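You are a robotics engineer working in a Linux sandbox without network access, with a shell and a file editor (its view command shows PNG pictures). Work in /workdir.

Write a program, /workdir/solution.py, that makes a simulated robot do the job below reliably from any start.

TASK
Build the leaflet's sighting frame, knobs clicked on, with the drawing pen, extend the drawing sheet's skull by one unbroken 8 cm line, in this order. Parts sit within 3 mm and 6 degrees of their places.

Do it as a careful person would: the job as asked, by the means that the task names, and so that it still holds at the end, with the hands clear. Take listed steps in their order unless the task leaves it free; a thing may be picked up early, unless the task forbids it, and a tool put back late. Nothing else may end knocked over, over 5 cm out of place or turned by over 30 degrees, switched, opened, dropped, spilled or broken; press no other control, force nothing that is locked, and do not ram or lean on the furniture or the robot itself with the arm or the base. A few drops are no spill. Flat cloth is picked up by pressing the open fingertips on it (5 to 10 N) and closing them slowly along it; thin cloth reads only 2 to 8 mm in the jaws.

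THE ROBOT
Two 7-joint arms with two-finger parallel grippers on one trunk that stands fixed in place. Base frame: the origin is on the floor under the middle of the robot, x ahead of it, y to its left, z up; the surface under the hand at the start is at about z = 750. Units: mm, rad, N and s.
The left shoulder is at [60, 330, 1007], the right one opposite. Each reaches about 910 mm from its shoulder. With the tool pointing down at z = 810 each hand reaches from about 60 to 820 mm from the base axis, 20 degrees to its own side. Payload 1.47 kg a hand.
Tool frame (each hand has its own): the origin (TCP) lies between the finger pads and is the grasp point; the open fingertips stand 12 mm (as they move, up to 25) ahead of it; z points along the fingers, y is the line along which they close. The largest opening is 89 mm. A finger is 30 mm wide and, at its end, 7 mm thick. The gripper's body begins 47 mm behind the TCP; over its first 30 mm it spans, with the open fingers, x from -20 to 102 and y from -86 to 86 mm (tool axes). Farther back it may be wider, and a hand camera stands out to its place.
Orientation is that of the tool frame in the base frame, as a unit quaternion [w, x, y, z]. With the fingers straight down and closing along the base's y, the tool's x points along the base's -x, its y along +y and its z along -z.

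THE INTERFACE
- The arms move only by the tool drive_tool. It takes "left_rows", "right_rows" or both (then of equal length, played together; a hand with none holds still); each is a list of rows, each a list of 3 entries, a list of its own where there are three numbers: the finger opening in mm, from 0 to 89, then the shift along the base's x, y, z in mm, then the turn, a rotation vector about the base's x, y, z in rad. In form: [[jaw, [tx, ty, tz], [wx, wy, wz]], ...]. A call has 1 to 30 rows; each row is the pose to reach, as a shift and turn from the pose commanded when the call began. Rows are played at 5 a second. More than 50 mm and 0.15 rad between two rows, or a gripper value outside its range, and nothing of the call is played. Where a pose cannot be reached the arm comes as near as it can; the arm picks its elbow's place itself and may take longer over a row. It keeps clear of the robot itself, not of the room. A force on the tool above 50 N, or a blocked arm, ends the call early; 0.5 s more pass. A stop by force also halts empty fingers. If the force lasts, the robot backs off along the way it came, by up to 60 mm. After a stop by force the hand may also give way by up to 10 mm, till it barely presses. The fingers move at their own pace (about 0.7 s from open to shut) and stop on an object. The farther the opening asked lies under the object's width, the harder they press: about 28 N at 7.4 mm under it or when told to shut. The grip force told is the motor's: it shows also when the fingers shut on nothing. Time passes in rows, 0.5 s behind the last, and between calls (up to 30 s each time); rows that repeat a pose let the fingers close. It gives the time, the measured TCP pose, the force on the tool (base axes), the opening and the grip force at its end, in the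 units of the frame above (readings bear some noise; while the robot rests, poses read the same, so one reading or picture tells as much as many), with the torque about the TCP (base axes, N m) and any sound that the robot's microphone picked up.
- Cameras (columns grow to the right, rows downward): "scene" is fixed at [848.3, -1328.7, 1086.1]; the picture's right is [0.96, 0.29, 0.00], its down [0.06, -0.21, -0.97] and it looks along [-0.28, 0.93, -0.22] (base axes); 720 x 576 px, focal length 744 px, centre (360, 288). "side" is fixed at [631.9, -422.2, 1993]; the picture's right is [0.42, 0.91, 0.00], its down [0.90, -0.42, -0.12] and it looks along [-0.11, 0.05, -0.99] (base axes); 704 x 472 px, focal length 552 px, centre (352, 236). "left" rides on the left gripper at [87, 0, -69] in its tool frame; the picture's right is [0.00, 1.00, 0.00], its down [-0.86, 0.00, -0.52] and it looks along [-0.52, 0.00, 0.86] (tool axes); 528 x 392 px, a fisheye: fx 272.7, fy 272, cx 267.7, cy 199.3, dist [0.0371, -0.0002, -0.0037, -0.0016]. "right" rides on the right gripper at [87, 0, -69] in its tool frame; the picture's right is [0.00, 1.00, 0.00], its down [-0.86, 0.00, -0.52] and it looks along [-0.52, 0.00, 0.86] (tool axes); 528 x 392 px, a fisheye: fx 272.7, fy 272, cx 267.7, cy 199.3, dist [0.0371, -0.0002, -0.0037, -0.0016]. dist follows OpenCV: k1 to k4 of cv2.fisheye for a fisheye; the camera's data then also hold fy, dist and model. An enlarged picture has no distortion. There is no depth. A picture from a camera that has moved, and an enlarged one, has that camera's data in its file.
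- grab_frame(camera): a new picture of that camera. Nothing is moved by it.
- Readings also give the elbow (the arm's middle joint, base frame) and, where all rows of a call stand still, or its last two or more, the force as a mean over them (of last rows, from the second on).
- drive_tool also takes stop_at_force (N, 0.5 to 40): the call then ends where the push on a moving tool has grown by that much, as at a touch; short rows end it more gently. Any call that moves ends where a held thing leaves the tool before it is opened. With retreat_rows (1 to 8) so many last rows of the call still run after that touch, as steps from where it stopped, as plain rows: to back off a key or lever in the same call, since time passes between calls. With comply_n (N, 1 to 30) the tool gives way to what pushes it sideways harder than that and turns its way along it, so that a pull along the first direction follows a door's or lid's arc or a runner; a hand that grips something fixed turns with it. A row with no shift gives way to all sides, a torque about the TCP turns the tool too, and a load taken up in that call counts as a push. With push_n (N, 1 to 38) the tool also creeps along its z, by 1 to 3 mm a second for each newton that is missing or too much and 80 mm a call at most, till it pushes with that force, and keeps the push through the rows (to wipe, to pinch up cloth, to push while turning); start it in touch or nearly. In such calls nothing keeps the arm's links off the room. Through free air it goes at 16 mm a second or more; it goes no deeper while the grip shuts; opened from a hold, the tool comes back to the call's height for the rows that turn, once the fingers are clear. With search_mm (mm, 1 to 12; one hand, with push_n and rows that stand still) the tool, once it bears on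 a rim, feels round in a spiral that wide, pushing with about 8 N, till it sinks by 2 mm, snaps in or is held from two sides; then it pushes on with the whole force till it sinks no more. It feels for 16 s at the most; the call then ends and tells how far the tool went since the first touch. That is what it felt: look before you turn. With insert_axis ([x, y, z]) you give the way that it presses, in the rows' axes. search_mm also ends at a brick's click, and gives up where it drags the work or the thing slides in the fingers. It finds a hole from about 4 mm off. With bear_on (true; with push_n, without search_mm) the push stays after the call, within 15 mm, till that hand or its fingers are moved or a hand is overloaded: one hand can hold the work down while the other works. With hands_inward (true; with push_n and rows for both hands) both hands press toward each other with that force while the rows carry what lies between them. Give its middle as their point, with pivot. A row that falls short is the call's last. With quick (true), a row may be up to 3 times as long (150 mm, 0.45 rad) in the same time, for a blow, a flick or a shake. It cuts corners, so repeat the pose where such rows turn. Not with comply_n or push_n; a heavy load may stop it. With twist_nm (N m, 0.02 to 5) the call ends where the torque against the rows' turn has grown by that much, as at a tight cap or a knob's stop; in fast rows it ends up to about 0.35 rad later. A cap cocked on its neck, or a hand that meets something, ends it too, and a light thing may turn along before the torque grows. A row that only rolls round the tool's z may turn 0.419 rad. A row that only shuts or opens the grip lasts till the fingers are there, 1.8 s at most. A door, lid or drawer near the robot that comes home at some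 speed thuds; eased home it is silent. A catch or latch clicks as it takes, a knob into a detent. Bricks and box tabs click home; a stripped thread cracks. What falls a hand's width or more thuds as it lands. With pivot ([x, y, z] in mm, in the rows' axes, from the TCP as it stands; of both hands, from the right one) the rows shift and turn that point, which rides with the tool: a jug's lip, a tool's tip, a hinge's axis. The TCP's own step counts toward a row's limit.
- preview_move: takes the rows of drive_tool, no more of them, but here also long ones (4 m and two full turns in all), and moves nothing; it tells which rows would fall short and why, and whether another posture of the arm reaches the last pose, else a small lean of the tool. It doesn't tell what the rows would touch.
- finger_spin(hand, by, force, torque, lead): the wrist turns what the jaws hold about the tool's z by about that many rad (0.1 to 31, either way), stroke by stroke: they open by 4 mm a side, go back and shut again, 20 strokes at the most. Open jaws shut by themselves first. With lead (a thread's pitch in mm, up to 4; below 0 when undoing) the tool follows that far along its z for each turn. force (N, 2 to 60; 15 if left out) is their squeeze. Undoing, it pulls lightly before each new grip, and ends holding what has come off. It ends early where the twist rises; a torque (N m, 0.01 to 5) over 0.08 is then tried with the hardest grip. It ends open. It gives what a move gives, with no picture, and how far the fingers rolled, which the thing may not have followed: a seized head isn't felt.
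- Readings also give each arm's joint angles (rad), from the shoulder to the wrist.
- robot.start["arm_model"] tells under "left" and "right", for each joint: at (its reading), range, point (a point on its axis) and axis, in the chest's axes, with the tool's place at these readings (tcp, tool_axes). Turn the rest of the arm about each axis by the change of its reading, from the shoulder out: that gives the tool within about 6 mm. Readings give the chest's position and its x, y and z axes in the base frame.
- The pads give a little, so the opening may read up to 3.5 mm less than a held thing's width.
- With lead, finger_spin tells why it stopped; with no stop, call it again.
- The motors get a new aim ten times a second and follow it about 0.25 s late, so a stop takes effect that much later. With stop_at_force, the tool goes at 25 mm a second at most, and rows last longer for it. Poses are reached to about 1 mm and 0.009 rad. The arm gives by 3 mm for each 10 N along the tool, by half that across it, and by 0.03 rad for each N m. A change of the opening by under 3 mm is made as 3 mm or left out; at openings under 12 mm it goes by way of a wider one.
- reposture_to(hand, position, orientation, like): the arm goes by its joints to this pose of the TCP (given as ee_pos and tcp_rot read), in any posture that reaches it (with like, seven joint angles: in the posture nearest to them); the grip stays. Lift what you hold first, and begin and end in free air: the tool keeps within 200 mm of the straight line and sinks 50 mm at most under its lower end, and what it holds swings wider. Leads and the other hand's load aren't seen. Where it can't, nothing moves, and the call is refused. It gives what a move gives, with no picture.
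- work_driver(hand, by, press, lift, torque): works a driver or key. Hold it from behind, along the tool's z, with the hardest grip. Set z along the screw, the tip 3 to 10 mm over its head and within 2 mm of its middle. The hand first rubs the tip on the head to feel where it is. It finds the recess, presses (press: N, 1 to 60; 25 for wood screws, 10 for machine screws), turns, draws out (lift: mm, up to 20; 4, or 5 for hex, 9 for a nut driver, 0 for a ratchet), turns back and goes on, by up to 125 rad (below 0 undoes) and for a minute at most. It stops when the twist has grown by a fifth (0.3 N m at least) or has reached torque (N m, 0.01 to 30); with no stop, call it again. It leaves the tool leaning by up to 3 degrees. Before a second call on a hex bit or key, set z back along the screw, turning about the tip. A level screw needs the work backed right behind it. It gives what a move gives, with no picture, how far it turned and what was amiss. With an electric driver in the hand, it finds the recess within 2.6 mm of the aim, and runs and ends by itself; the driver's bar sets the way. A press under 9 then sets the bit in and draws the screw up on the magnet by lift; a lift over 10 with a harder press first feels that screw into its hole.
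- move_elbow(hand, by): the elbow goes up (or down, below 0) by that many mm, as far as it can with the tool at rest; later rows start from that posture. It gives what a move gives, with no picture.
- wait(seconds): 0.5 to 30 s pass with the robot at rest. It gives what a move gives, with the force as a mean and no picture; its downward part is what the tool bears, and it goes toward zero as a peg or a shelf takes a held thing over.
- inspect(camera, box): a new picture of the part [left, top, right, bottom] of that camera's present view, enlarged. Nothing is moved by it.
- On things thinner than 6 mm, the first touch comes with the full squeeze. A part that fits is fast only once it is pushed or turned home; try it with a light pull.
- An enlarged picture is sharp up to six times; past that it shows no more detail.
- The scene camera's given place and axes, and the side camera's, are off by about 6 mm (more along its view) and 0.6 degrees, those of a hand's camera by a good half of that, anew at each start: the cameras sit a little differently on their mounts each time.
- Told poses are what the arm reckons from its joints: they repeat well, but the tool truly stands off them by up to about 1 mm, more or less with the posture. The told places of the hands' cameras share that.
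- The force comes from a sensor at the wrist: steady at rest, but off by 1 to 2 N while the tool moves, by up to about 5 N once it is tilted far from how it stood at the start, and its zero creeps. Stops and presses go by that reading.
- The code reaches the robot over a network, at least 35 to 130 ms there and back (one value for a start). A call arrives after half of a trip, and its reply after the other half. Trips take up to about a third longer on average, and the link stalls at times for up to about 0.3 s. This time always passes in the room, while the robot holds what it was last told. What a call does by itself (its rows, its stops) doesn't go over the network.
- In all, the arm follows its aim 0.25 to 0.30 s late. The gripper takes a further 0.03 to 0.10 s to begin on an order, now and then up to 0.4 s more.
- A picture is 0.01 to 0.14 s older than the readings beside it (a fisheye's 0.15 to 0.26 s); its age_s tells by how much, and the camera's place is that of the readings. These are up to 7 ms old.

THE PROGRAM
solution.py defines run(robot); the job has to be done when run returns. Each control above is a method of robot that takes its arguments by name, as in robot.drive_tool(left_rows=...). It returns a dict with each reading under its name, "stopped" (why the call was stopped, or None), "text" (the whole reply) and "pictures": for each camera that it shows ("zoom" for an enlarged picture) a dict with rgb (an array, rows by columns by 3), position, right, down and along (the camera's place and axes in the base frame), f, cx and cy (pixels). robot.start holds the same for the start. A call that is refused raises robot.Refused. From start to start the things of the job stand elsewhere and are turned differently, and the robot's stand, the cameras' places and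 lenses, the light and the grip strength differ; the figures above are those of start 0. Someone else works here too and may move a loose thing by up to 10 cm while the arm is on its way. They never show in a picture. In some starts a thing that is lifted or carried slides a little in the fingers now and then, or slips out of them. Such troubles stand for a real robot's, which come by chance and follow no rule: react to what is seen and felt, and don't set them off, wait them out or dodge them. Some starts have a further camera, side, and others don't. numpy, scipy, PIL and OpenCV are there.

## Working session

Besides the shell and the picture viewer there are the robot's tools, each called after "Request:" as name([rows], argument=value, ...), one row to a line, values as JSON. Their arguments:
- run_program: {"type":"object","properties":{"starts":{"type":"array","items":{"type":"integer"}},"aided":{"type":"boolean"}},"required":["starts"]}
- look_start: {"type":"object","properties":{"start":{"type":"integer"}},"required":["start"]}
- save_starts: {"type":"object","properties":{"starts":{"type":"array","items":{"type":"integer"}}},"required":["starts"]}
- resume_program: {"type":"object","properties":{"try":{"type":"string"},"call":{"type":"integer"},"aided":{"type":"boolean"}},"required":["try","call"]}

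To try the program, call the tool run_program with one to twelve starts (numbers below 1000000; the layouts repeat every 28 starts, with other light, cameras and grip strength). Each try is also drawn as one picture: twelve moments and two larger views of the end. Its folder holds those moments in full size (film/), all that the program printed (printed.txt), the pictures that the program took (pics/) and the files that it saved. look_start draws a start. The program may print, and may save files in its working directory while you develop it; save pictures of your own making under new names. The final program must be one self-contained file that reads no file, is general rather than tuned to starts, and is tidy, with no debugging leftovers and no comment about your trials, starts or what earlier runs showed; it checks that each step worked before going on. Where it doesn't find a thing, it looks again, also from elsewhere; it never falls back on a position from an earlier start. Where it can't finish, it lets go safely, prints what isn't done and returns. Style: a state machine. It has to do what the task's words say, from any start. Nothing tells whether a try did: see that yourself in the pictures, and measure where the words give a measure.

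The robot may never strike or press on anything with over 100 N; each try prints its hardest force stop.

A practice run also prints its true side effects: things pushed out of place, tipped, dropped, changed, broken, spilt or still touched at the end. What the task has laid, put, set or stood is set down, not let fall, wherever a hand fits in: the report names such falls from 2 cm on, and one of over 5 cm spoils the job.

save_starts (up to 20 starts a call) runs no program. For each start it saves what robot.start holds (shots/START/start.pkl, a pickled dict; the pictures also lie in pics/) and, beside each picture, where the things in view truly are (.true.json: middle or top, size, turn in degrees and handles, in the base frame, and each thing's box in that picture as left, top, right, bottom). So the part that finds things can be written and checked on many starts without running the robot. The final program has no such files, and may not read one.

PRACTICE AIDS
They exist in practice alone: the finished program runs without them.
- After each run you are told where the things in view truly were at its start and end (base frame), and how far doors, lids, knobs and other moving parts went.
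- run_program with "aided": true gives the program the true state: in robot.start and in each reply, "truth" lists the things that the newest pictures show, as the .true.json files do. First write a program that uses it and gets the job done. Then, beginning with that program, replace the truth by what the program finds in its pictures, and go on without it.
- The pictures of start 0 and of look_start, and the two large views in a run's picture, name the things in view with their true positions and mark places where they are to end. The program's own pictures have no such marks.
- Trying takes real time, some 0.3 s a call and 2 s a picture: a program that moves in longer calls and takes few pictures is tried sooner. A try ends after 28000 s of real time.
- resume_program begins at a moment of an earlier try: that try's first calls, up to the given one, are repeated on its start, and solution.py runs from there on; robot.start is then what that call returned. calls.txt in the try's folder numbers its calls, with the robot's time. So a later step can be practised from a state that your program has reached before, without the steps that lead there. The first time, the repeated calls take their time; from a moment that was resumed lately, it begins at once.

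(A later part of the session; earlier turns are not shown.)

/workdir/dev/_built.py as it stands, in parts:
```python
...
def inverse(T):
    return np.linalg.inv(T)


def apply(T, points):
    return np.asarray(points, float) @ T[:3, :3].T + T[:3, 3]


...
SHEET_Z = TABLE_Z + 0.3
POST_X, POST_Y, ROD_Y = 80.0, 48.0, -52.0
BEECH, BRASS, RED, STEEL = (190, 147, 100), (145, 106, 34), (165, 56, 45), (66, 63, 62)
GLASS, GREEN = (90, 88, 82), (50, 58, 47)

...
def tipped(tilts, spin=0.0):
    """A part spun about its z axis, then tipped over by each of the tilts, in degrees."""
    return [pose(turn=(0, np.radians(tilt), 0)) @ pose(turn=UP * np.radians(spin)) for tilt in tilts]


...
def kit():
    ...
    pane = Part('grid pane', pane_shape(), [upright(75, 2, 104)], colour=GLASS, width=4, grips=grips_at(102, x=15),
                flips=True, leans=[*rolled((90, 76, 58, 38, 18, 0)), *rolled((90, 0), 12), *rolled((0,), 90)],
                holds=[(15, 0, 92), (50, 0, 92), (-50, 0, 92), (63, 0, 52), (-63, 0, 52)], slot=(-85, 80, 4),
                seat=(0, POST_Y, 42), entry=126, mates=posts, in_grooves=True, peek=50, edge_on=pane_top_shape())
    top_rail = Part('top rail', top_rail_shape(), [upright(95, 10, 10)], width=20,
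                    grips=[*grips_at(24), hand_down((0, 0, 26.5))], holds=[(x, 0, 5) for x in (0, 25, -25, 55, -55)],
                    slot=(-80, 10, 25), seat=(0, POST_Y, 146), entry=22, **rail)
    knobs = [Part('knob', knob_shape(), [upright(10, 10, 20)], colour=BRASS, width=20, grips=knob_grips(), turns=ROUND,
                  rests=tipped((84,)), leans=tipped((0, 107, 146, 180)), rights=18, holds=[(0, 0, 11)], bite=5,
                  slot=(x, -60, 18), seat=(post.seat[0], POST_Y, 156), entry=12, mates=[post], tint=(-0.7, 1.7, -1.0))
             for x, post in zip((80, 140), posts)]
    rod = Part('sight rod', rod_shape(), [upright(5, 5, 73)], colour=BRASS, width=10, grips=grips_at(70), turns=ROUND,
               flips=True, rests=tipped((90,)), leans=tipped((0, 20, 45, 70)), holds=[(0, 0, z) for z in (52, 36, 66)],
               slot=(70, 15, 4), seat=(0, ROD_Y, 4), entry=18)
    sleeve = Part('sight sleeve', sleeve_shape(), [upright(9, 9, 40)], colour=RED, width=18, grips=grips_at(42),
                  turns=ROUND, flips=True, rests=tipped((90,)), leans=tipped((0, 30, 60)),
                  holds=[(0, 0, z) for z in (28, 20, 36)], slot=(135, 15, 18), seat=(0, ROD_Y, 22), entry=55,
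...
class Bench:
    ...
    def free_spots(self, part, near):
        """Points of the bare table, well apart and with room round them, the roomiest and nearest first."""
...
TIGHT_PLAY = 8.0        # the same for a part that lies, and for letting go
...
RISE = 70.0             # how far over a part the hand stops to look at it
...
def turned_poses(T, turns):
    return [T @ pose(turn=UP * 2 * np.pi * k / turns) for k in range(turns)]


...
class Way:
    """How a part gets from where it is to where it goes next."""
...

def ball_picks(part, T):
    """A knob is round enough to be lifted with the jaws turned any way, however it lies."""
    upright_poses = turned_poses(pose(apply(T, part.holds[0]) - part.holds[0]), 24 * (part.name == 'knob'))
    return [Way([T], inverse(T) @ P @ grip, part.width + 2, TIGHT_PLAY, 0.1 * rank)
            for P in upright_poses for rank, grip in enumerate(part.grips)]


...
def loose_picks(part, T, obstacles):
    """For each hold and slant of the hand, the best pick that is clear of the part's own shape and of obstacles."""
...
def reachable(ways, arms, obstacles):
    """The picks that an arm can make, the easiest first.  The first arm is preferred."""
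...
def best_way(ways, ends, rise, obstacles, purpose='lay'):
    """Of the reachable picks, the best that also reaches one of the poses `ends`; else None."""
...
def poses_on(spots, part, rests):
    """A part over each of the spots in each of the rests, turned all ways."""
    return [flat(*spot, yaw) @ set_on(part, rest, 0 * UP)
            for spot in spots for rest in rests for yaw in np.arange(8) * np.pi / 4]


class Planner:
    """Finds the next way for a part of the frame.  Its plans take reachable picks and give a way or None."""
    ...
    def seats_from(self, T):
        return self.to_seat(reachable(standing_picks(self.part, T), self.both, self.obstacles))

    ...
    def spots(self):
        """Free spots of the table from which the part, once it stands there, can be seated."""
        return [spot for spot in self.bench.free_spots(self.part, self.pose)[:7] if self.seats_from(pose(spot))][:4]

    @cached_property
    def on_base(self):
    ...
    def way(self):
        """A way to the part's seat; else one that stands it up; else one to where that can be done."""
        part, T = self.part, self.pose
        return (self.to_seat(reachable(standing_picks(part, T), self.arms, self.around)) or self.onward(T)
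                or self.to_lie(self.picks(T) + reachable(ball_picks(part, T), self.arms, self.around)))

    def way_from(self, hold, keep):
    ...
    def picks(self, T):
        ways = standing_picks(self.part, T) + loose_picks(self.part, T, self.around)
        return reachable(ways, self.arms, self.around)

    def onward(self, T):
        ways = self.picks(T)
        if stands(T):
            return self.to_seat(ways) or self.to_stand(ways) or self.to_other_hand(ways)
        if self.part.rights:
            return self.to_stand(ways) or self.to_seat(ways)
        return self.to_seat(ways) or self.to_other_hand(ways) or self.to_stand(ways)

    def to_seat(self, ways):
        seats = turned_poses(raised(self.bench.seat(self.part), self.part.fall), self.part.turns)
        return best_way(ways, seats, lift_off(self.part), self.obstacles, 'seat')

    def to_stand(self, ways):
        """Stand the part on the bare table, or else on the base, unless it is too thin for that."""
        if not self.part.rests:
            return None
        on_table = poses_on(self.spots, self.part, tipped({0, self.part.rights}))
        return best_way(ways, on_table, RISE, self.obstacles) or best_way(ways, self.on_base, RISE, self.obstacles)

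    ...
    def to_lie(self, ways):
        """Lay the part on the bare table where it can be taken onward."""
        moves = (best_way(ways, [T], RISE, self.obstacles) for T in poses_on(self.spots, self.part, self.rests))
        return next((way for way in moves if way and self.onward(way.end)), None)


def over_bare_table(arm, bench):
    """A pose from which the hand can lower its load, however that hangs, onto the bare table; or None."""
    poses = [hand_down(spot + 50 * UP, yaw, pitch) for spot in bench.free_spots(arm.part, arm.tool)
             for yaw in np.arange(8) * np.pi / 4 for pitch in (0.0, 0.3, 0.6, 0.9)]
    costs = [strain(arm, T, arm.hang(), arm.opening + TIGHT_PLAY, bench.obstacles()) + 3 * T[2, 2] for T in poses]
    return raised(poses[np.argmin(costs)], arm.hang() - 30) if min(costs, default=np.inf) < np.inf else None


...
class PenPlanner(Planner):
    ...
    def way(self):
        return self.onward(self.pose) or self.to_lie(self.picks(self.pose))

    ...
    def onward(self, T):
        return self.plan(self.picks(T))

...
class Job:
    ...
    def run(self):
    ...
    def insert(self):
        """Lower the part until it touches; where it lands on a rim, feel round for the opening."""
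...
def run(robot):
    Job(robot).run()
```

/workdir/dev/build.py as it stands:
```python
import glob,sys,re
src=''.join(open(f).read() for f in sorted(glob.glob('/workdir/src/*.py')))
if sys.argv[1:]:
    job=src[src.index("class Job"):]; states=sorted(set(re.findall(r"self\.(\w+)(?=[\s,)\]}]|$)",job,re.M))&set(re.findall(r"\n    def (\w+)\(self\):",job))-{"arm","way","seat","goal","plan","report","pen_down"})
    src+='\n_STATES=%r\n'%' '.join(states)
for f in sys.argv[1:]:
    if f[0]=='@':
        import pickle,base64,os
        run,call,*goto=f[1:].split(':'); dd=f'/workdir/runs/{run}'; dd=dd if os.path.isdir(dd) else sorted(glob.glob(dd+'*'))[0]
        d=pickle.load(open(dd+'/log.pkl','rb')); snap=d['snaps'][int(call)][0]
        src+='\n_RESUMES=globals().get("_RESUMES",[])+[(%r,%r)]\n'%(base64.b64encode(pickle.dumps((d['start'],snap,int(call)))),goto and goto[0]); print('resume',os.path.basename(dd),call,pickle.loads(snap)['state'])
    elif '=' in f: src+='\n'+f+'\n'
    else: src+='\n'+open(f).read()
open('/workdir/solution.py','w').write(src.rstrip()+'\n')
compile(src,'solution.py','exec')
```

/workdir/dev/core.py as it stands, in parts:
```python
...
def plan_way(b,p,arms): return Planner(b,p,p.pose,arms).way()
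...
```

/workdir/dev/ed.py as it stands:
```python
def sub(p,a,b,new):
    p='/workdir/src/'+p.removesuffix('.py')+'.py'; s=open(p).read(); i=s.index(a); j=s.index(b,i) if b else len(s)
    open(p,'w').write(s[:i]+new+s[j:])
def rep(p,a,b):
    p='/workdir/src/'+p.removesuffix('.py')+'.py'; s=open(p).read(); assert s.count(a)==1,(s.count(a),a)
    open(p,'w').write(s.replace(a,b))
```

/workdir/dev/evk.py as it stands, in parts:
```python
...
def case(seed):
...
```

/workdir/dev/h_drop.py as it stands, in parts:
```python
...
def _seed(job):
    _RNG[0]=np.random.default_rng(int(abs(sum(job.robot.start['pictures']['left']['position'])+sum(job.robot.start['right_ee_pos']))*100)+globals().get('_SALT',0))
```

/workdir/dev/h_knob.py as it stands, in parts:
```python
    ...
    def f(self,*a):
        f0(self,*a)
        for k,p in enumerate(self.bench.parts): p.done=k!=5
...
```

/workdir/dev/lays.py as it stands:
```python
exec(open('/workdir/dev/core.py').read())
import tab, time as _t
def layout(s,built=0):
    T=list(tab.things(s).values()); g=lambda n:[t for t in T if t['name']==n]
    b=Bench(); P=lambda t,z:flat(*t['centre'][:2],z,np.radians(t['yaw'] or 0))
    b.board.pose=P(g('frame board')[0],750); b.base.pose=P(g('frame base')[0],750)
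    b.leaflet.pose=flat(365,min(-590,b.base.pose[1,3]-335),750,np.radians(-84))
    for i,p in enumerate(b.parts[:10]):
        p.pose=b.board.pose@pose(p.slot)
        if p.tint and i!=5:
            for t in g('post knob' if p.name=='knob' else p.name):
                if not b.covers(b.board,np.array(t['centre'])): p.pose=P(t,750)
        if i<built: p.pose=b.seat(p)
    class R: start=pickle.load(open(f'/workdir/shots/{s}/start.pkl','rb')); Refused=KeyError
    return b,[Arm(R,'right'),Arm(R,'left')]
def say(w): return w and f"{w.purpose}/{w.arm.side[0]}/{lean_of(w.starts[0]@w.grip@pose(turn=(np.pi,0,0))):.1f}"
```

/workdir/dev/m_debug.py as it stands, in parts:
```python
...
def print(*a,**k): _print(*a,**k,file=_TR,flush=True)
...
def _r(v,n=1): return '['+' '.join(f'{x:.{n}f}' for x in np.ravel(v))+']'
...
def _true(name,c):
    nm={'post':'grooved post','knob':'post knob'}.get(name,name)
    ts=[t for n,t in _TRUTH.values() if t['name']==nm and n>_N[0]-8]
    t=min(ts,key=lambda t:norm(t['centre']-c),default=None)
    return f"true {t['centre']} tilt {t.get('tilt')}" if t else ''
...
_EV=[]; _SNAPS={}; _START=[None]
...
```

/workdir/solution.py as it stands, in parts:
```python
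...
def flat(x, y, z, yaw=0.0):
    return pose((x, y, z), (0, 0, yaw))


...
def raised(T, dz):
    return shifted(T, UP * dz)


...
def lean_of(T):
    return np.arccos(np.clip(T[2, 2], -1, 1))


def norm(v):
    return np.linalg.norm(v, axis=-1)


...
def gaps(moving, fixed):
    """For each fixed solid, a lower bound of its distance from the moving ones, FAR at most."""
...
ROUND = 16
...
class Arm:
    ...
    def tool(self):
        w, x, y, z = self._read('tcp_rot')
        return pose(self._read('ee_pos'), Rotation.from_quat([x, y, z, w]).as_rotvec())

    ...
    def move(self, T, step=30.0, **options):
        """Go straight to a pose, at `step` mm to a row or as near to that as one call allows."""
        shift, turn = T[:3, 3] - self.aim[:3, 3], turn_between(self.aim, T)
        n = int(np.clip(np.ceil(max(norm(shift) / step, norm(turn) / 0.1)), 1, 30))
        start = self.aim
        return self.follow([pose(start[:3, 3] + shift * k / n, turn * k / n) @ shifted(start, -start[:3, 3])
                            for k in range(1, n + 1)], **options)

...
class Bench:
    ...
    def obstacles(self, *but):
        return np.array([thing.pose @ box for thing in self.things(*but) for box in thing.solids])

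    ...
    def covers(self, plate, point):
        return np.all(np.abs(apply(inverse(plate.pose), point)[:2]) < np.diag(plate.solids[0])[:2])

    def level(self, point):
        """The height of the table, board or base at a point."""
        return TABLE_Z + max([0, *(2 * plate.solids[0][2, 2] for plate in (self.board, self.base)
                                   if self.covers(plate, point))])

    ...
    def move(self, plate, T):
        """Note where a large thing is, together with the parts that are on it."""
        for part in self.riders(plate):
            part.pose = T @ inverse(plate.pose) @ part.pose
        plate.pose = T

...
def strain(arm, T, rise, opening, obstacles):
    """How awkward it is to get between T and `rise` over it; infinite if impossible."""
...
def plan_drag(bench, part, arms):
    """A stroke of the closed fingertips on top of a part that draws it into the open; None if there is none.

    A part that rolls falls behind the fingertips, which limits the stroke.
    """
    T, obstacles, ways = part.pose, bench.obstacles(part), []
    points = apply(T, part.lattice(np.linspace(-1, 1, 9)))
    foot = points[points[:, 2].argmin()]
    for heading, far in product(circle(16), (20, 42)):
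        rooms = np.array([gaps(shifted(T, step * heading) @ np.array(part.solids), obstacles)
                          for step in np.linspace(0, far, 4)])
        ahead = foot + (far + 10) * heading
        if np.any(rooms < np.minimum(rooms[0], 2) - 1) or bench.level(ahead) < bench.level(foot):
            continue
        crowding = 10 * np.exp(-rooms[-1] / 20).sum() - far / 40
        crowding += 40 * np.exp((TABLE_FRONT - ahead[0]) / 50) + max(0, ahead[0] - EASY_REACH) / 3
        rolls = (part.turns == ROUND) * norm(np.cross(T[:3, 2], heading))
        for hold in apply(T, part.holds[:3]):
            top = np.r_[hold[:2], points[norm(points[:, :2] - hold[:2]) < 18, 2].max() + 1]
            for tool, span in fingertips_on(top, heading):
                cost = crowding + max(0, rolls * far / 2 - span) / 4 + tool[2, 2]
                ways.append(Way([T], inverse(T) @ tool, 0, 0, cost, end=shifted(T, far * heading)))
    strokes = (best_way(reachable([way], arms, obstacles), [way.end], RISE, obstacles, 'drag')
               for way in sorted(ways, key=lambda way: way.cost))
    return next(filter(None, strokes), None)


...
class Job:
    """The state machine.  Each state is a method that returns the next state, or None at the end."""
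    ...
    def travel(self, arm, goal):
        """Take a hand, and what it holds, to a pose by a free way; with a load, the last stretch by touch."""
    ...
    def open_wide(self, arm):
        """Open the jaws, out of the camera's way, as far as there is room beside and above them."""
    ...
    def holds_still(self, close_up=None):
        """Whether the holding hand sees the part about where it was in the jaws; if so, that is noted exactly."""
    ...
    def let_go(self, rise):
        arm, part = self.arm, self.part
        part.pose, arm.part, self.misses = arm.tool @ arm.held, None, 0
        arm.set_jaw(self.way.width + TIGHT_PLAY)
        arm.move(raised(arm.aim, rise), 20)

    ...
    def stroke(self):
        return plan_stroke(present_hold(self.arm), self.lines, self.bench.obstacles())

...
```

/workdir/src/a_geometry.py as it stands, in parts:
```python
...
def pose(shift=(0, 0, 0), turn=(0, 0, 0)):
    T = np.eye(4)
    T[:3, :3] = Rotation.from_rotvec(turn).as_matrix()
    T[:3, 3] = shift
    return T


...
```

```bash
cd /workdir && export OMP_NUM_THREADS=1 OPENBLAS_NUM_THREADS=1 && cat > /tmp/d.py <<'EOF'
exec(open('/workdir/dev/evk.py').read().rsplit("if __name__",1)[0])
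def tm(n,f):
    t=_t.time(); r=f(); print('  ',n,len(r) if isinstance(r,list) else say(r),f'{_t.time()-t:.1f}s',end=';'); return r
for seed in eval(sys.argv[1]):
    s,tilt,b,arms,P=case(seed); pl=Planner(b,P,P.pose,arms); T=P.pose; print('\n',seed,tilt)
    tm('spots',lambda:pl.spots); print([x[:2].tolist() for x in pl.spots])
    lp=tm('loose',lambda:loose_picks(P,T,pl.around)); w=tm('picks',lambda:pl.picks(T)); bp=tm('ball',lambda:reachable(ball_picks(P,T),arms,pl.around))
    tm('seat',lambda:pl.to_seat(w)); tm('stand',lambda:pl.to_stand(w))
    m=tm('moves',lambda:[x for x in (best_way(w+bp,[E],RISE,pl.obstacles) for E in poses_on(pl.spots,P,pl.rests)) if x])
    print([(x.end[:2,3].round().tolist(),say(x)) for x in m][:8])
EOF
(python /tmp/d.py '(4,5)' > /tmp/k0.txt 2>&1 &); python /tmp/d.py '(7,14)'; sleep 12; cat /tmp/k0.txt
```

```text
 7 107
   spots 4 34.0s;[[390.0, 460.0], [510.0, 460.0], [330.0, -60.0], [510.0, -380.0]]
   loose 2 0.3s;   picks 4 0.4s;   ball 16 0.6s;   seat None 0.0s;   stand None 4.2s;   moves 0 1.0s;[]

 14 146
   spots 4 23.2s;[[510.0, -300.0], [330.0, -20.0], [360.0, 460.0], [480.0, 460.0]]
   loose 0 0.2s;   picks 0 0.2s;   ball 12 0.4s;   seat None 0.0s;   stand None 3.2s;   moves 0 0.3s;[]
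```

```bash
cd /workdir && export OMP_NUM_THREADS=1 OPENBLAS_NUM_THREADS=1 && cat > /tmp/e.py <<'EOF'
import sys; sys.path.insert(0,'/workdir/dev')
from ed import *
rep('d_parts','rests=tipped((84,)), leans=tipped((0, 107, 146, 180))','rests=tipped((84, 107, 146)), leans=tipped((0, 180))')
rep('h_plan','''        return [spot for spot in self.bench.free_spots(self.part, self.pose)[:7] if self.seats_from(pose(spot))][:4]
''','''        spots = self.bench.free_spots(self.part, self.pose)[:7]
        return list(islice((spot for spot in spots if self.seats_from(pose(spot))), 4))
''')
EOF
python /tmp/e.py; cat > /tmp/p.py <<'EOF'
exec(open('/workdir/dev/evk.py').read().rsplit("if __name__",1)[0])
import cProfile,pstats
s,tilt,b,arms,P=case(7)
cProfile.run('print(say(plan_way(b,P,arms)))','/tmp/prof'); pstats.Stats('/tmp/prof').sort_stats('cumtime').print_stats(22)
EOF
python /tmp/p.py | cut -c1-130 | grep -v '^$' | head -30; cat src/a_geometry.py | sed -n 1,105p | grep -n 'def ' 
```

```text
None
Sun Jan  3 23:07:39 2027    /tmp/prof
         29546417 function calls (29541483 primitive calls) in 93.998 seconds
   Ordered by: cumulative time
   List reduced from 201 to 22 due to restriction <22>
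   ncalls  tottime  percall  cumtime  percall filename:lineno(function)
        1    0.000    0.000   93.998   93.998 {built-in method builtins.exec}
        1    0.000    0.000   93.998   93.998 <string>:1(<module>)
        1    0.003    0.003   93.998   93.998 <string>:57(plan_way)
        1    0.000    0.000   93.995   93.995 /workdir/dev/_built.py:1653(way)
       25    0.001    0.000   79.974    3.199 /workdir/dev/_built.py:1668(onward)
   573/45    0.014    0.000   62.567    1.390 {built-in method builtins.next}
        1    0.000    0.000   61.861   61.861 /workdir/dev/_built.py:1704(to_lie)
        1    0.001    0.001   61.855   61.855 /workdir/dev/_built.py:1707(<genexpr>)
     4682    0.068    0.000   58.818    0.013 /workdir/dev/_built.py:1447(easiest)
     3612    0.523    0.000   58.718    0.016 /workdir/dev/_built.py:1423(strain)
       25    0.001    0.000   52.422    2.097 /workdir/dev/_built.py:1680(to_stand)
      177    0.596    0.003   52.172    0.295 /workdir/dev/_built.py:1606(best_way)
     5199    4.143    0.001   40.490    0.008 /workdir/dev/_built.py:967(solve)
       33    0.014    0.000   37.113    1.125 /workdir/dev/_built.py:1596(reachable)
        5    0.000    0.000   30.557    6.111 /workdir/dev/_built.py:1636(seats_from)
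    59688    9.392    0.000   30.426    0.001 /workdir/dev/_built.py:273(gaps)
        1    0.000    0.000   26.929   26.929 /workdir/dev/_built.py:1639(spots)
        5    0.000    0.000   26.857    5.371 /workdir/dev/_built.py:1643(<genexpr>)
       26    0.000    0.000   22.636    0.871 /workdir/dev/_built.py:1664(picks)
    47819    5.166    0.000   17.583    0.000 /workdir/dev/_built.py:68(turn_between)
31:def pose(shift=(0, 0, 0), turn=(0, 0, 0)):
38:def flat(x, y, z, yaw=0.0):
42:def inverse(T):
46:def apply(T, points):
50:def shifted(T, by):
56:def raised(T, dz):
60:def backed(T, distance):
64:def at_height(T, z):
68:def turn_between(A, B):
73:def yaw_of(T):
77:def levelled(T, z):
81:def lean_of(T):
85:def norm(v):
89:def unit(v):
94:def wrap(angle, period=2 * np.pi):
98:def hand_down(point, yaw=0.0, pitch=0.0, roll=0.0):
```

```bash
cd /workdir && export OMP_NUM_THREADS=1 OPENBLAS_NUM_THREADS=1 && cat > /tmp/d.py <<'EOF'
exec(open('/workdir/dev/evk.py').read().rsplit("if __name__",1)[0])
for seed in eval(sys.argv[1]):
    s,tilt,b,arms,P=case(seed); pl=Planner(b,P,P.pose,arms); T=P.pose; print('\n',seed,tilt)
    w=pl.picks(T)+reachable(ball_picks(P,T),arms,pl.around)
    for spot in pl.spots:
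        row=[]
        for rest in P.rests:
            r=''
            for E in poses_on([spot],P,[rest]):
                m=best_way(w,[E],RISE,pl.obstacles); o=pl.onward(E); ch=o.purpose[0] if o else 'x' if m else '.'
                r+=ch.upper() if m else ch
            row.append(r)
        print(spot[:2],*row,flush=True)
EOF
(python /tmp/d.py '(14,)' > /tmp/k0.txt 2>&1 &); timeout 560 python /tmp/d.py '(7,)'; sleep 5; cat /tmp/k0.txt
```

```text
 7 107
[390. 460.] llll.ssl XXXXXXXX ........
[510. 460.] .lllllsl XXXXXXXX ........
[330. -60.] ....l... XXXXXXXX ........
[ 510. -380.] .l...... ........ ........

 14 146
[ 510. -300.] .ls..... ss...... XXXXXXXX
[330. -20.] s..slss. s.s.sss. XXXSXXX.
[360. 460.] llll.ssl s..s..s. XXXXXXXX
[480. 460.] lllll.sl s..ss.s. XXXXSXXX
```

```bash
cd /workdir && export OMP_NUM_THREADS=1 OPENBLAS_NUM_THREADS=1 && cat > /tmp/e.py <<'EOF'
import sys; sys.path.insert(0,'/workdir/dev')
from ed import *
rep('d_parts','rests=tipped((84, 107, 146)), leans=tipped((0, 180))','rests=tipped((84,)), leans=tipped((0, 107, 146, 180))')
rep('h_plan','''                or self.to_lie(self.picks(T) + reachable(ball_picks(part, T), self.arms, self.around)))
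''','''                or self.to_lie(self.picks(T)) or self.to_open(reachable(ball_picks(part, T), self.arms, self.around)))
''')
rep('h_plan','''        return next((way for way in moves if way and self.onward(way.end)), None)
''','''        return next((way for way in moves if way and self.onward(way.end)), None)

    def to_open(self, ways):
        """The same; failing that, lay the part on the bare table tilted as it is."""
        return ways and (self.to_lie(ways) or best_way(ways, poses_on(self.spots, self.part, [self.pose]), RISE,
                                                       self.obstacles)) or None
''')
EOF
python /tmp/e.py; (timeout 1700 python dev/evk.py 'range(0,40,2)' > /tmp/k0.txt 2>&1 &); timeout 1700 python dev/evk.py 'range(1,40,2)' > /tmp/k1.txt 2>&1; sleep 3; sort -n /tmp/k0.txt /tmp/k1.txt | cut -c1-150
```

```text
Still running in the background as job /tmp/bash_jobs.1000/cdc254f3890b (pid 13938).
```

```bash
sort -n /tmp/k0.txt /tmp/k1.txt | cut -c1-150
```

```text
0 L23 t107 [315. -30. 778.] knob13 | lay/r/0.3* > lay/r/0.6 > seat/r/0.1 63s
1 L13 t84 [407. -31. 760.] board32 | lay/r/0.6 > seat/r/1.1 36s
2 L23 t84 [330. -79. 760.] board20 | lay/r/0.3* > seat/r/0.1 40s
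3 L22 t0 [354. -61. 778.] knob12 | seat/r/0.0 2s
4 L20 t180 [338. -60. 778.] sight 30 | lay/r/0.0* > lay/r/0.0* > lay/r/0.0* > lay/l/0.0* 457s
5 L18 t146 [ 464. -151.  783.]  | lay/r/0.0* > lay/r/0.0* > lay/r/0.0* > lay/r/0.0* 463s
6 L12 t84 [328. -48. 778.] knob35 | lay/l/0.1 > lay/l/1.1 > seat/l/0.0 46s
7 L26 t107 [380.  53. 778.] knob36 sight 20 | lay/r/0.0* > lay/r/0.4 > lay/l/1.1 > seat/l/0.0 65s
8 L20 t84 [319. -76. 778.] board12 | lay/l/0.3* > lay/l/1.1 > seat/l/0.0 44s
9 L11 t180 [283. -43. 778.] knob14 | lay/l/0.0* > lay/l/0.0* > lay/l/0.0* > lay/l/0.0* 317s
10 L21 t180 [322. -27. 778.] knob33 | lay/r/0.0* > lay/r/0.0* > lay/r/0.0* > lay/r/0.0* 359s
11 L3 t0 [ 345. -140.  760.]  | seat/r/0.0 4s
12 L17 t84 [ 389. -154.  760.] board21 | lay/r/0.3* > seat/l/0.8 34s
13 L25 t180 [ 421. -115.  760.] board22 base34 | lay/r/0.5* > lay/r/0.5* > lay/r/0.5* > lay/r/0.5* 127s
14 L4 t146 [342.  -1. 761.] board14 | lay/l/0.0* > lay/l/1.1 > lay/l/1.1 > seat/l/0.0 56s
15 L26 t107 [490. -24. 760.] board13 | lay/r/0.3* > lay/r/0.5* > lay/r/0.5* > lay/r/0.5* 107s
16 L15 t84 [374. -12. 778.] knob30 | lay/l/0.6 > lay/l/1.1 > seat/l/0.0 37s
18 L25 t84 [ 407. -138.  760.] base13 post24 bottom38 grid p38 | drag/r/0.4 17s
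```

```bash
cd /workdir && pkill -f dev/evk.py; export OMP_NUM_THREADS=1 OPENBLAS_NUM_THREADS=1 && cat > /tmp/e.py <<'EOF'
import sys; sys.path.insert(0,'/workdir/dev')
from ed import *
rep('h_plan','''                or self.to_lie(self.picks(T)) or self.to_open(reachable(ball_picks(part, T), self.arms, self.around)))
''','''                or (self.by_stages if part.name == 'knob' else self.to_lie)(self.picks(T)))
''')
sub('h_plan','    def to_open(self','\n\ndef over_bare_table','''    def by_stages(self, ways):
        """The same for a knob; where one move will not do, it is laid down tilted as little as can be."""
        part, ways = self.part, ways + reachable(ball_picks(self.part, self.pose), self.arms, self.around)
        ways.sort(key=lambda way: way.cost)
        moves = (best_way(ways, poses_on(self.spots, part, [rest]), RISE, self.obstacles)
                 for rest in sorted((*part.rests, *part.leans), key=lean_of))
        return self.to_lie(ways) or next(filter(None, moves), None)
''')
rep('h_plan','''def ball_picks(part, T):
    """A knob is round enough to be lifted with the jaws turned any way, however it lies."""
    upright_poses = turned_poses(pose(apply(T, part.holds[0]) - part.holds[0]), 24 * (part.name == 'knob'))
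    return [Way([T], inverse(T) @ P @ grip, part.width + 2, TIGHT_PLAY, 0.1 * rank)
            for P in upright_poses for rank, grip in enumerate(part.grips)]
''','''def ball_picks(knob, T):
    """A knob is round enough to be lifted with the jaws turned any way, however it lies."""
    return [Way([T], inverse(T) @ P @ grip, knob.width + 2, TIGHT_PLAY, 2 + 0.1 * rank)
            for P in turned_poses(pose(apply(T, knob.holds[0]) - knob.holds[0]), 24)
            for rank, grip in enumerate(knob.grips)]
''')
rep('h_plan','''        """Free spots of the table from which the part, once it stands there, can be seated."""
        spots = self.bench.free_spots(self.part, self.pose)[:7]
        return list(islice((spot for spot in spots if self.seats_from(pose(spot))), 4))
''','''        """Free spots from which the part, once it stands there, can be seated.  A knob has room on the board too."""
        spots = (spot for spot in self.bench.free_spots(self.part, self.pose)[:7] if self.seats_from(pose(spot)))
        return [*islice(spots, 4), *[apply(self.bench.board.pose, BARE_BOARD)] * (self.part.name == 'knob')]
''')
rep('d_parts','''POST_X, POST_Y, ROD_Y = 80.0, 48.0, -52.0
''','''POST_X, POST_Y, ROD_Y = 80.0, 48.0, -52.0
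BARE_BOARD = (-90, -65, 18)              # a flat place on the board, once the rails are gone
''')
EOF
python /tmp/e.py; (timeout 560 python dev/evk.py '(4,10,13,19)' > /tmp/k0.txt 2>&1 &); timeout 560 python dev/evk.py '(5,9,15,17,21)' > /tmp/k1.txt 2>&1; sleep 3; sort -n /tmp/k0.txt /tmp/k1.txt | cut -c1-150
```

```text
4 L20 t180 [338. -60. 778.] sight 30 | lay/r/0.6 > lay/r/0.6 > lay/l/0.4 > lay/l/1.1 123s
5 L18 t146 [ 464. -151.  783.]  | lay/r/0.6 > lay/r/0.4 > lay/l/1.1 > seat/l/0.5 84s
9 L11 t180 [283. -43. 778.] knob14 | lay/r/0.6 > lay/l/1.1 > lay/l/1.1 > seat/l/0.0 75s
10 L21 t180 [322. -27. 778.] knob33 | lay/r/0.6 > lay/l/0.5* > lay/l/0.6 > seat/l/0.0 117s
13 L25 t180 [ 421. -115.  760.] board22 base34 | lay/r/0.6 > seat/l/1.1 42s
15 L26 t107 [490. -24. 760.] board13 | lay/r/0.3* > lay/r/0.5* > lay/l/1.1 > seat/l/0.0 65s
17 L20 t146 [283. -92. 779.]  | lay/r/0.6 > lay/l/0.6 > lay/l/1.1 > seat/l/0.0 73s
19 L16 t84 [ 337. -213.  760.] base13 post31 bottom33 grid p38 | drag/r/0.4 14s
21 L8 t146 [ 331. -123.  761.] board33 knob27 | lay/l/0.6 > lay/l/0.4 > lay/l/1.1 > seat/l/0.0 52s
```

```bash
cd /workdir && export OMP_NUM_THREADS=1 OPENBLAS_NUM_THREADS=1 && cat > /tmp/e.py <<'EOF'
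import sys; sys.path.insert(0,'/workdir/dev')
from ed import *
rep('h_plan','''    A part that rolls falls behind the fingertips, which limits the stroke.
''','''    A part that rolls falls behind the fingertips, which limits the stroke.  A knob does not roll over its collar.
''')
rep('h_plan','''        rolls = (part.turns == ROUND) * norm(np.cross(T[:3, 2], heading))
''','''        rolls = (part.turns == ROUND) * norm(np.cross(T[:3, 2], heading))
        if part.name == 'knob':
            rolls, crowding = 1, crowding + 15 * min(0, T[:3, 2] @ heading) ** 2
''')
EOF
python /tmp/e.py; cat > dev/h_knob.py <<'EOF'

# ======== dev only: the knob is laid down at random tilts again and again (_LOOPS times); frame is not built
def _hook(job):
    _seed(job); rng=_RNG[0]; n=[0]
    f0=Job.find_parts
    def f(self,*a):
        f0(self,*a)
        for k,p in enumerate(self.bench.parts): p.done=k!=5
        globals()['BARE_BOARD']=(-90,-92,18)
    if not globals().get('_FRAME'): Job.find_parts=f
    def toss(self,tilts):
        arm,part,b=self.arm,self.part,self.bench; n[0]+=1
        obs=b.obstacles()
        for k in range(900):
            if k%150==0: want=tilts[min(k//150,len(tilts)-1)]
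            c=[apply(b.base.pose,(rng.uniform(-130,130),rng.uniform(-20,120),0)),np.array([rng.uniform(340,600),rng.uniform(-200,150),0])][rng.integers(2)]
            if c[0]<340 or not globals().get('_FRAME') and b.covers(b.base,c): continue
            c[2]=b.level(c)+rng.uniform(22,34)
            T=flat(*c,rng.uniform(0,7))@tipped((want+rng.normal()*8,),rng.uniform(0,360))[0]@pose(-part.middle); goal=T@inverse(arm.held)
            if gaps(T@np.array(part.solids),obs).min()>3 and strain(arm,goal,RISE,34,obs)<6: break
        else: return self.set_down
        self.travel(arm,raised(goal,30)); arm.move(goal); self.let_go(RISE); self.open_wide(arm)
        print('  ** TOSSED',want,_r(c)); part.last_seen,part.pose=c,None; self.setbacks=self.misses=1; fresh[0]=want<100
        return self.search
    align0=Job.align; fresh=[False]
    def align(self):
        if self.part.name!='knob' or n[0]>=_LOOPS and globals().get('_FRAME'): return align0(self)
        arm=self.arm; ok=self.holds_still(); c=apply(arm.tool@arm.held,self.part.middle)
        print('  ** HELD',ok,_r(c),_true('knob',c)); _EV.append(f"{int(ok)}/{_true('knob',c).split()[-1:]}")
        return toss(self,[rng.choice([62,70,80]),55,45,30]) if n[0]<_LOOPS else self.give_up
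    align.__name__='align'; Job.align=align
    use0=Job.use
    def use(self):
        if self.part.name=='knob' and fresh[0] and 1<lean_of(self.arm.tool@self.arm.held)<1.6 and rng.uniform()<0.6:
            return toss(self,[rng.choice([110,146,165,175]),146,130,107])
        fresh[0]=False
        return use0(self)
    use.__name__='use'; Job.use=use
    check0=Job.check
    def check(self):
        r=check0(self); n[0]=0
        return r
    check.__name__='check'; Job.check=check
EOF
grep -n '_UPTO' dev/*.py | cut -c1-200; python dev/build.py dev/m_debug.py dev/h_drop.py dev/h_knob.py "_LOOPS=1" "_FRAME=1" "_UPTO=7" && tail -5 solution.py | cut -c1-150
```

```text
dev/m_debug.py:148:    if '_UPTO' in globals():
dev/m_debug.py:150:        Job.choose=lambda self: None if sum(p.done for p in self.bench.parts)>=n0+_UPTO else choose0(self)
_LOOPS=1

_FRAME=1

_UPTO=7
```

Request:
run_program(starts=[120], aided=true)

```text
start 120: the program ran to its end; ended at 1278 s after 624 calls; force stops 0; side effects: none; picture: runs/053_start120/film.png
truly, at the start (base frame, mm): frame base middle [434.0, -244.0, 761.0], turned -73.0 degrees; grooved post middle [517.0, 49.0, 836.0], turned -86.0 degrees; grooved post middle [523.0, -26.0, 836.0], turned -86.0 degrees; bottom rail middle [372.0, 184.0, 778.0], turned -86.0 degrees; grid pane middle [505.0, 189.0, 806.0], turned -86.0 degrees; top rail middle [437.0, 179.0, 780.0], turned -86.0 degrees; sight rod middle [453.0, 29.0, 790.0], turned -86.0 degrees; sight sleeve middle [304.0, -213.0, 770.0], turned -143.0 degrees; peep sight middle [360.0, 73.0, 792.0], turned -86.0 degrees; post knob middle [379.0, 14.0, 778.0], turned -86.0 degrees; post knob middle [323.0, -159.0, 760.0], turned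 -103.0 degrees; drawing pen middle [747.0, -25.0, 756.0], turned -173.0 degrees; drawing sheet middle [750.0, -154.0, 750.0], its own corners [[602.0, 51.0, 750.0], [600.0, -360.0, 758.0], [898.0, -360.0, 754.0], [898.0, 60.0, 754.0]], 100% lying open; frame board middle [433.0, 98.0, 764.0], turned -86.0 degrees; pen cap middle [740.0, 34.0, 758.0], turned -173.0 degrees
truly, at the end (base frame, mm): frame base middle [434.0, -244.0, 761.0], turned -73.0 degrees; grooved post middle [504.0, -306.0, 836.0], turned -73.0 degrees; grooved post middle [457.0, -153.0, 836.0], turned 107.0 degrees; bottom rail middle [480.0, -230.0, 782.0], turned -73.0 degrees; grid pane middle [480.0, -230.0, 844.0], turned -73.0 degrees; top rail middle [481.0, -230.0, 902.0], turned -73.0 degrees; sight rod middle [453.0, 29.0, 790.0], turned -86.0 degrees; sight sleeve middle [304.0, -213.0, 770.0], turned -143.0 degrees; peep sight middle [360.0, 73.0, 792.0], turned -86.0 degrees; post knob middle [457.0, -153.0, 917.0], turned -27.0 degrees; post knob middle [504.0, -306.0, 917.0], turned -175.0 degrees; drawing pen middle [747.0, -25.0, 756.0], turned -173.0 degrees; drawing sheet middle [750.0, -154.0, 750.0], its own corners [[602.0, 51.0, 750.0], [600.0, -360.0, 758.0], [898.0, -360.0, 754.0], [898.0, 60.0, 754.0]], 100% lying open; graphite pencil middle [716.0, -423.0, 754.0], turned -2.0 degrees; dip pen middle [715.0, -477.0, 754.0], turned 95.0 degrees; frame leaflet middle [419.0, -643.0, 883.0], turned -96.0 degrees
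SUMMARY seated 7 calls 624 MB 294 events ['152:the knob slipped out of the fingers', "1/['1']", '376:the knob slipped out of the fingers', "1/['0']"]
```

```bash
cd /workdir && cat > dev/pk <<'EOF'
#!/bin/bash
# pk run : the knob's story
/workdir/dev/pb $1 ${2:-100} 9000 'guess#[0-9]+ r12|way |!!|\*\*|cannot|== (drag|present|take_over|press|give_up|set_down)' 140 | grep -v 'r12 ev=0.[0-2]' | sed 's/ s=.* at=/ at=/; s/ cost [0-9.]*//; s/\.0,/,/g' | awk '/guess#/{l=$0;next}{if(l)print l; l=""; print}'
EOF
chmod +x dev/pk; dev/pk 053_start120 135
```

```text
 way seat right lean 0.00 from [378 15 768] tilt 0 to [455 -153 906] 3s
 !! TROUBLE the knob slipped out of the fingers
 guess#66 r12 ev=0.62 at=[378.1 14.6 778.7] tilt=0 true [379, 14, 778.0] tilt 0
 way seat right lean 0.00 from [378 15 768] tilt 0 to [455 -153 906] 3s
 ** HELD True [455.0 -152.4 949.9] true [456, -153, 950.0] tilt 1
 ** TOSSED 55 [343.9 35.0 800.7]
 guess#72 r12 ev=0.61 at=[335.5 -7.3 779.0] tilt=84 true [337, -7, 777.0] tilt 85
 way lay left lean 0.15 from [335 -17 777] tilt 84 to [323 373 759] 25s
 ** TOSSED 110 [597.4 139.2 772.8]
 guess#85 r12 ev=0.47 at=[590.4 151.3 759.3] tilt=84 true [591, 149, 759.0] tilt 84
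 way lay left lean 0.00 from [600 156 759] tilt 84 to [503 373 759] 21s
 !! TROUBLE the knob slipped out of the fingers
 guess#100 r12 ev=0.54 at=[533.5 342.9 759.7] tilt=84 true [534, 341, 759.0] tilt 84
 way lay left lean 0.00 from [536 353 759] tilt 84 to [503 373 759] 25s
 guess#110 r12 ev=0.67 at=[510.0 379.9 759.4] tilt=84 true [510, 379, 759.0] tilt 84
 way lay left lean 1.10 from [503 373 759] tilt 84 to [513 500 752] 13s
 guess#116 r12 ev=0.61 at=[513.9 499.6 759.7] tilt=1 true [514, 499, 760.0] tilt 0
 way seat left lean 0.00 from [514 500 750] tilt 0 to [455 -153 906] 3s
 == press knob @513
 way seat right lean 0.00 from [322 -159 750] tilt 0 to [505 -305 906] 2s
 ** HELD True [504.2 -305.3 949.5] true [505, -306, 950.0] tilt 0
 ** TOSSED 55 [572.1 -2.6 783.5]
 guess#131 r12 ev=0.57 at=[567.8 1.4 757.8] tilt=0 true [569, 0, 760.0] tilt 0
 way seat right lean 0.00 from [568 1 750] tilt 0 to [505 -305 906] 1s
 == press knob @613
```

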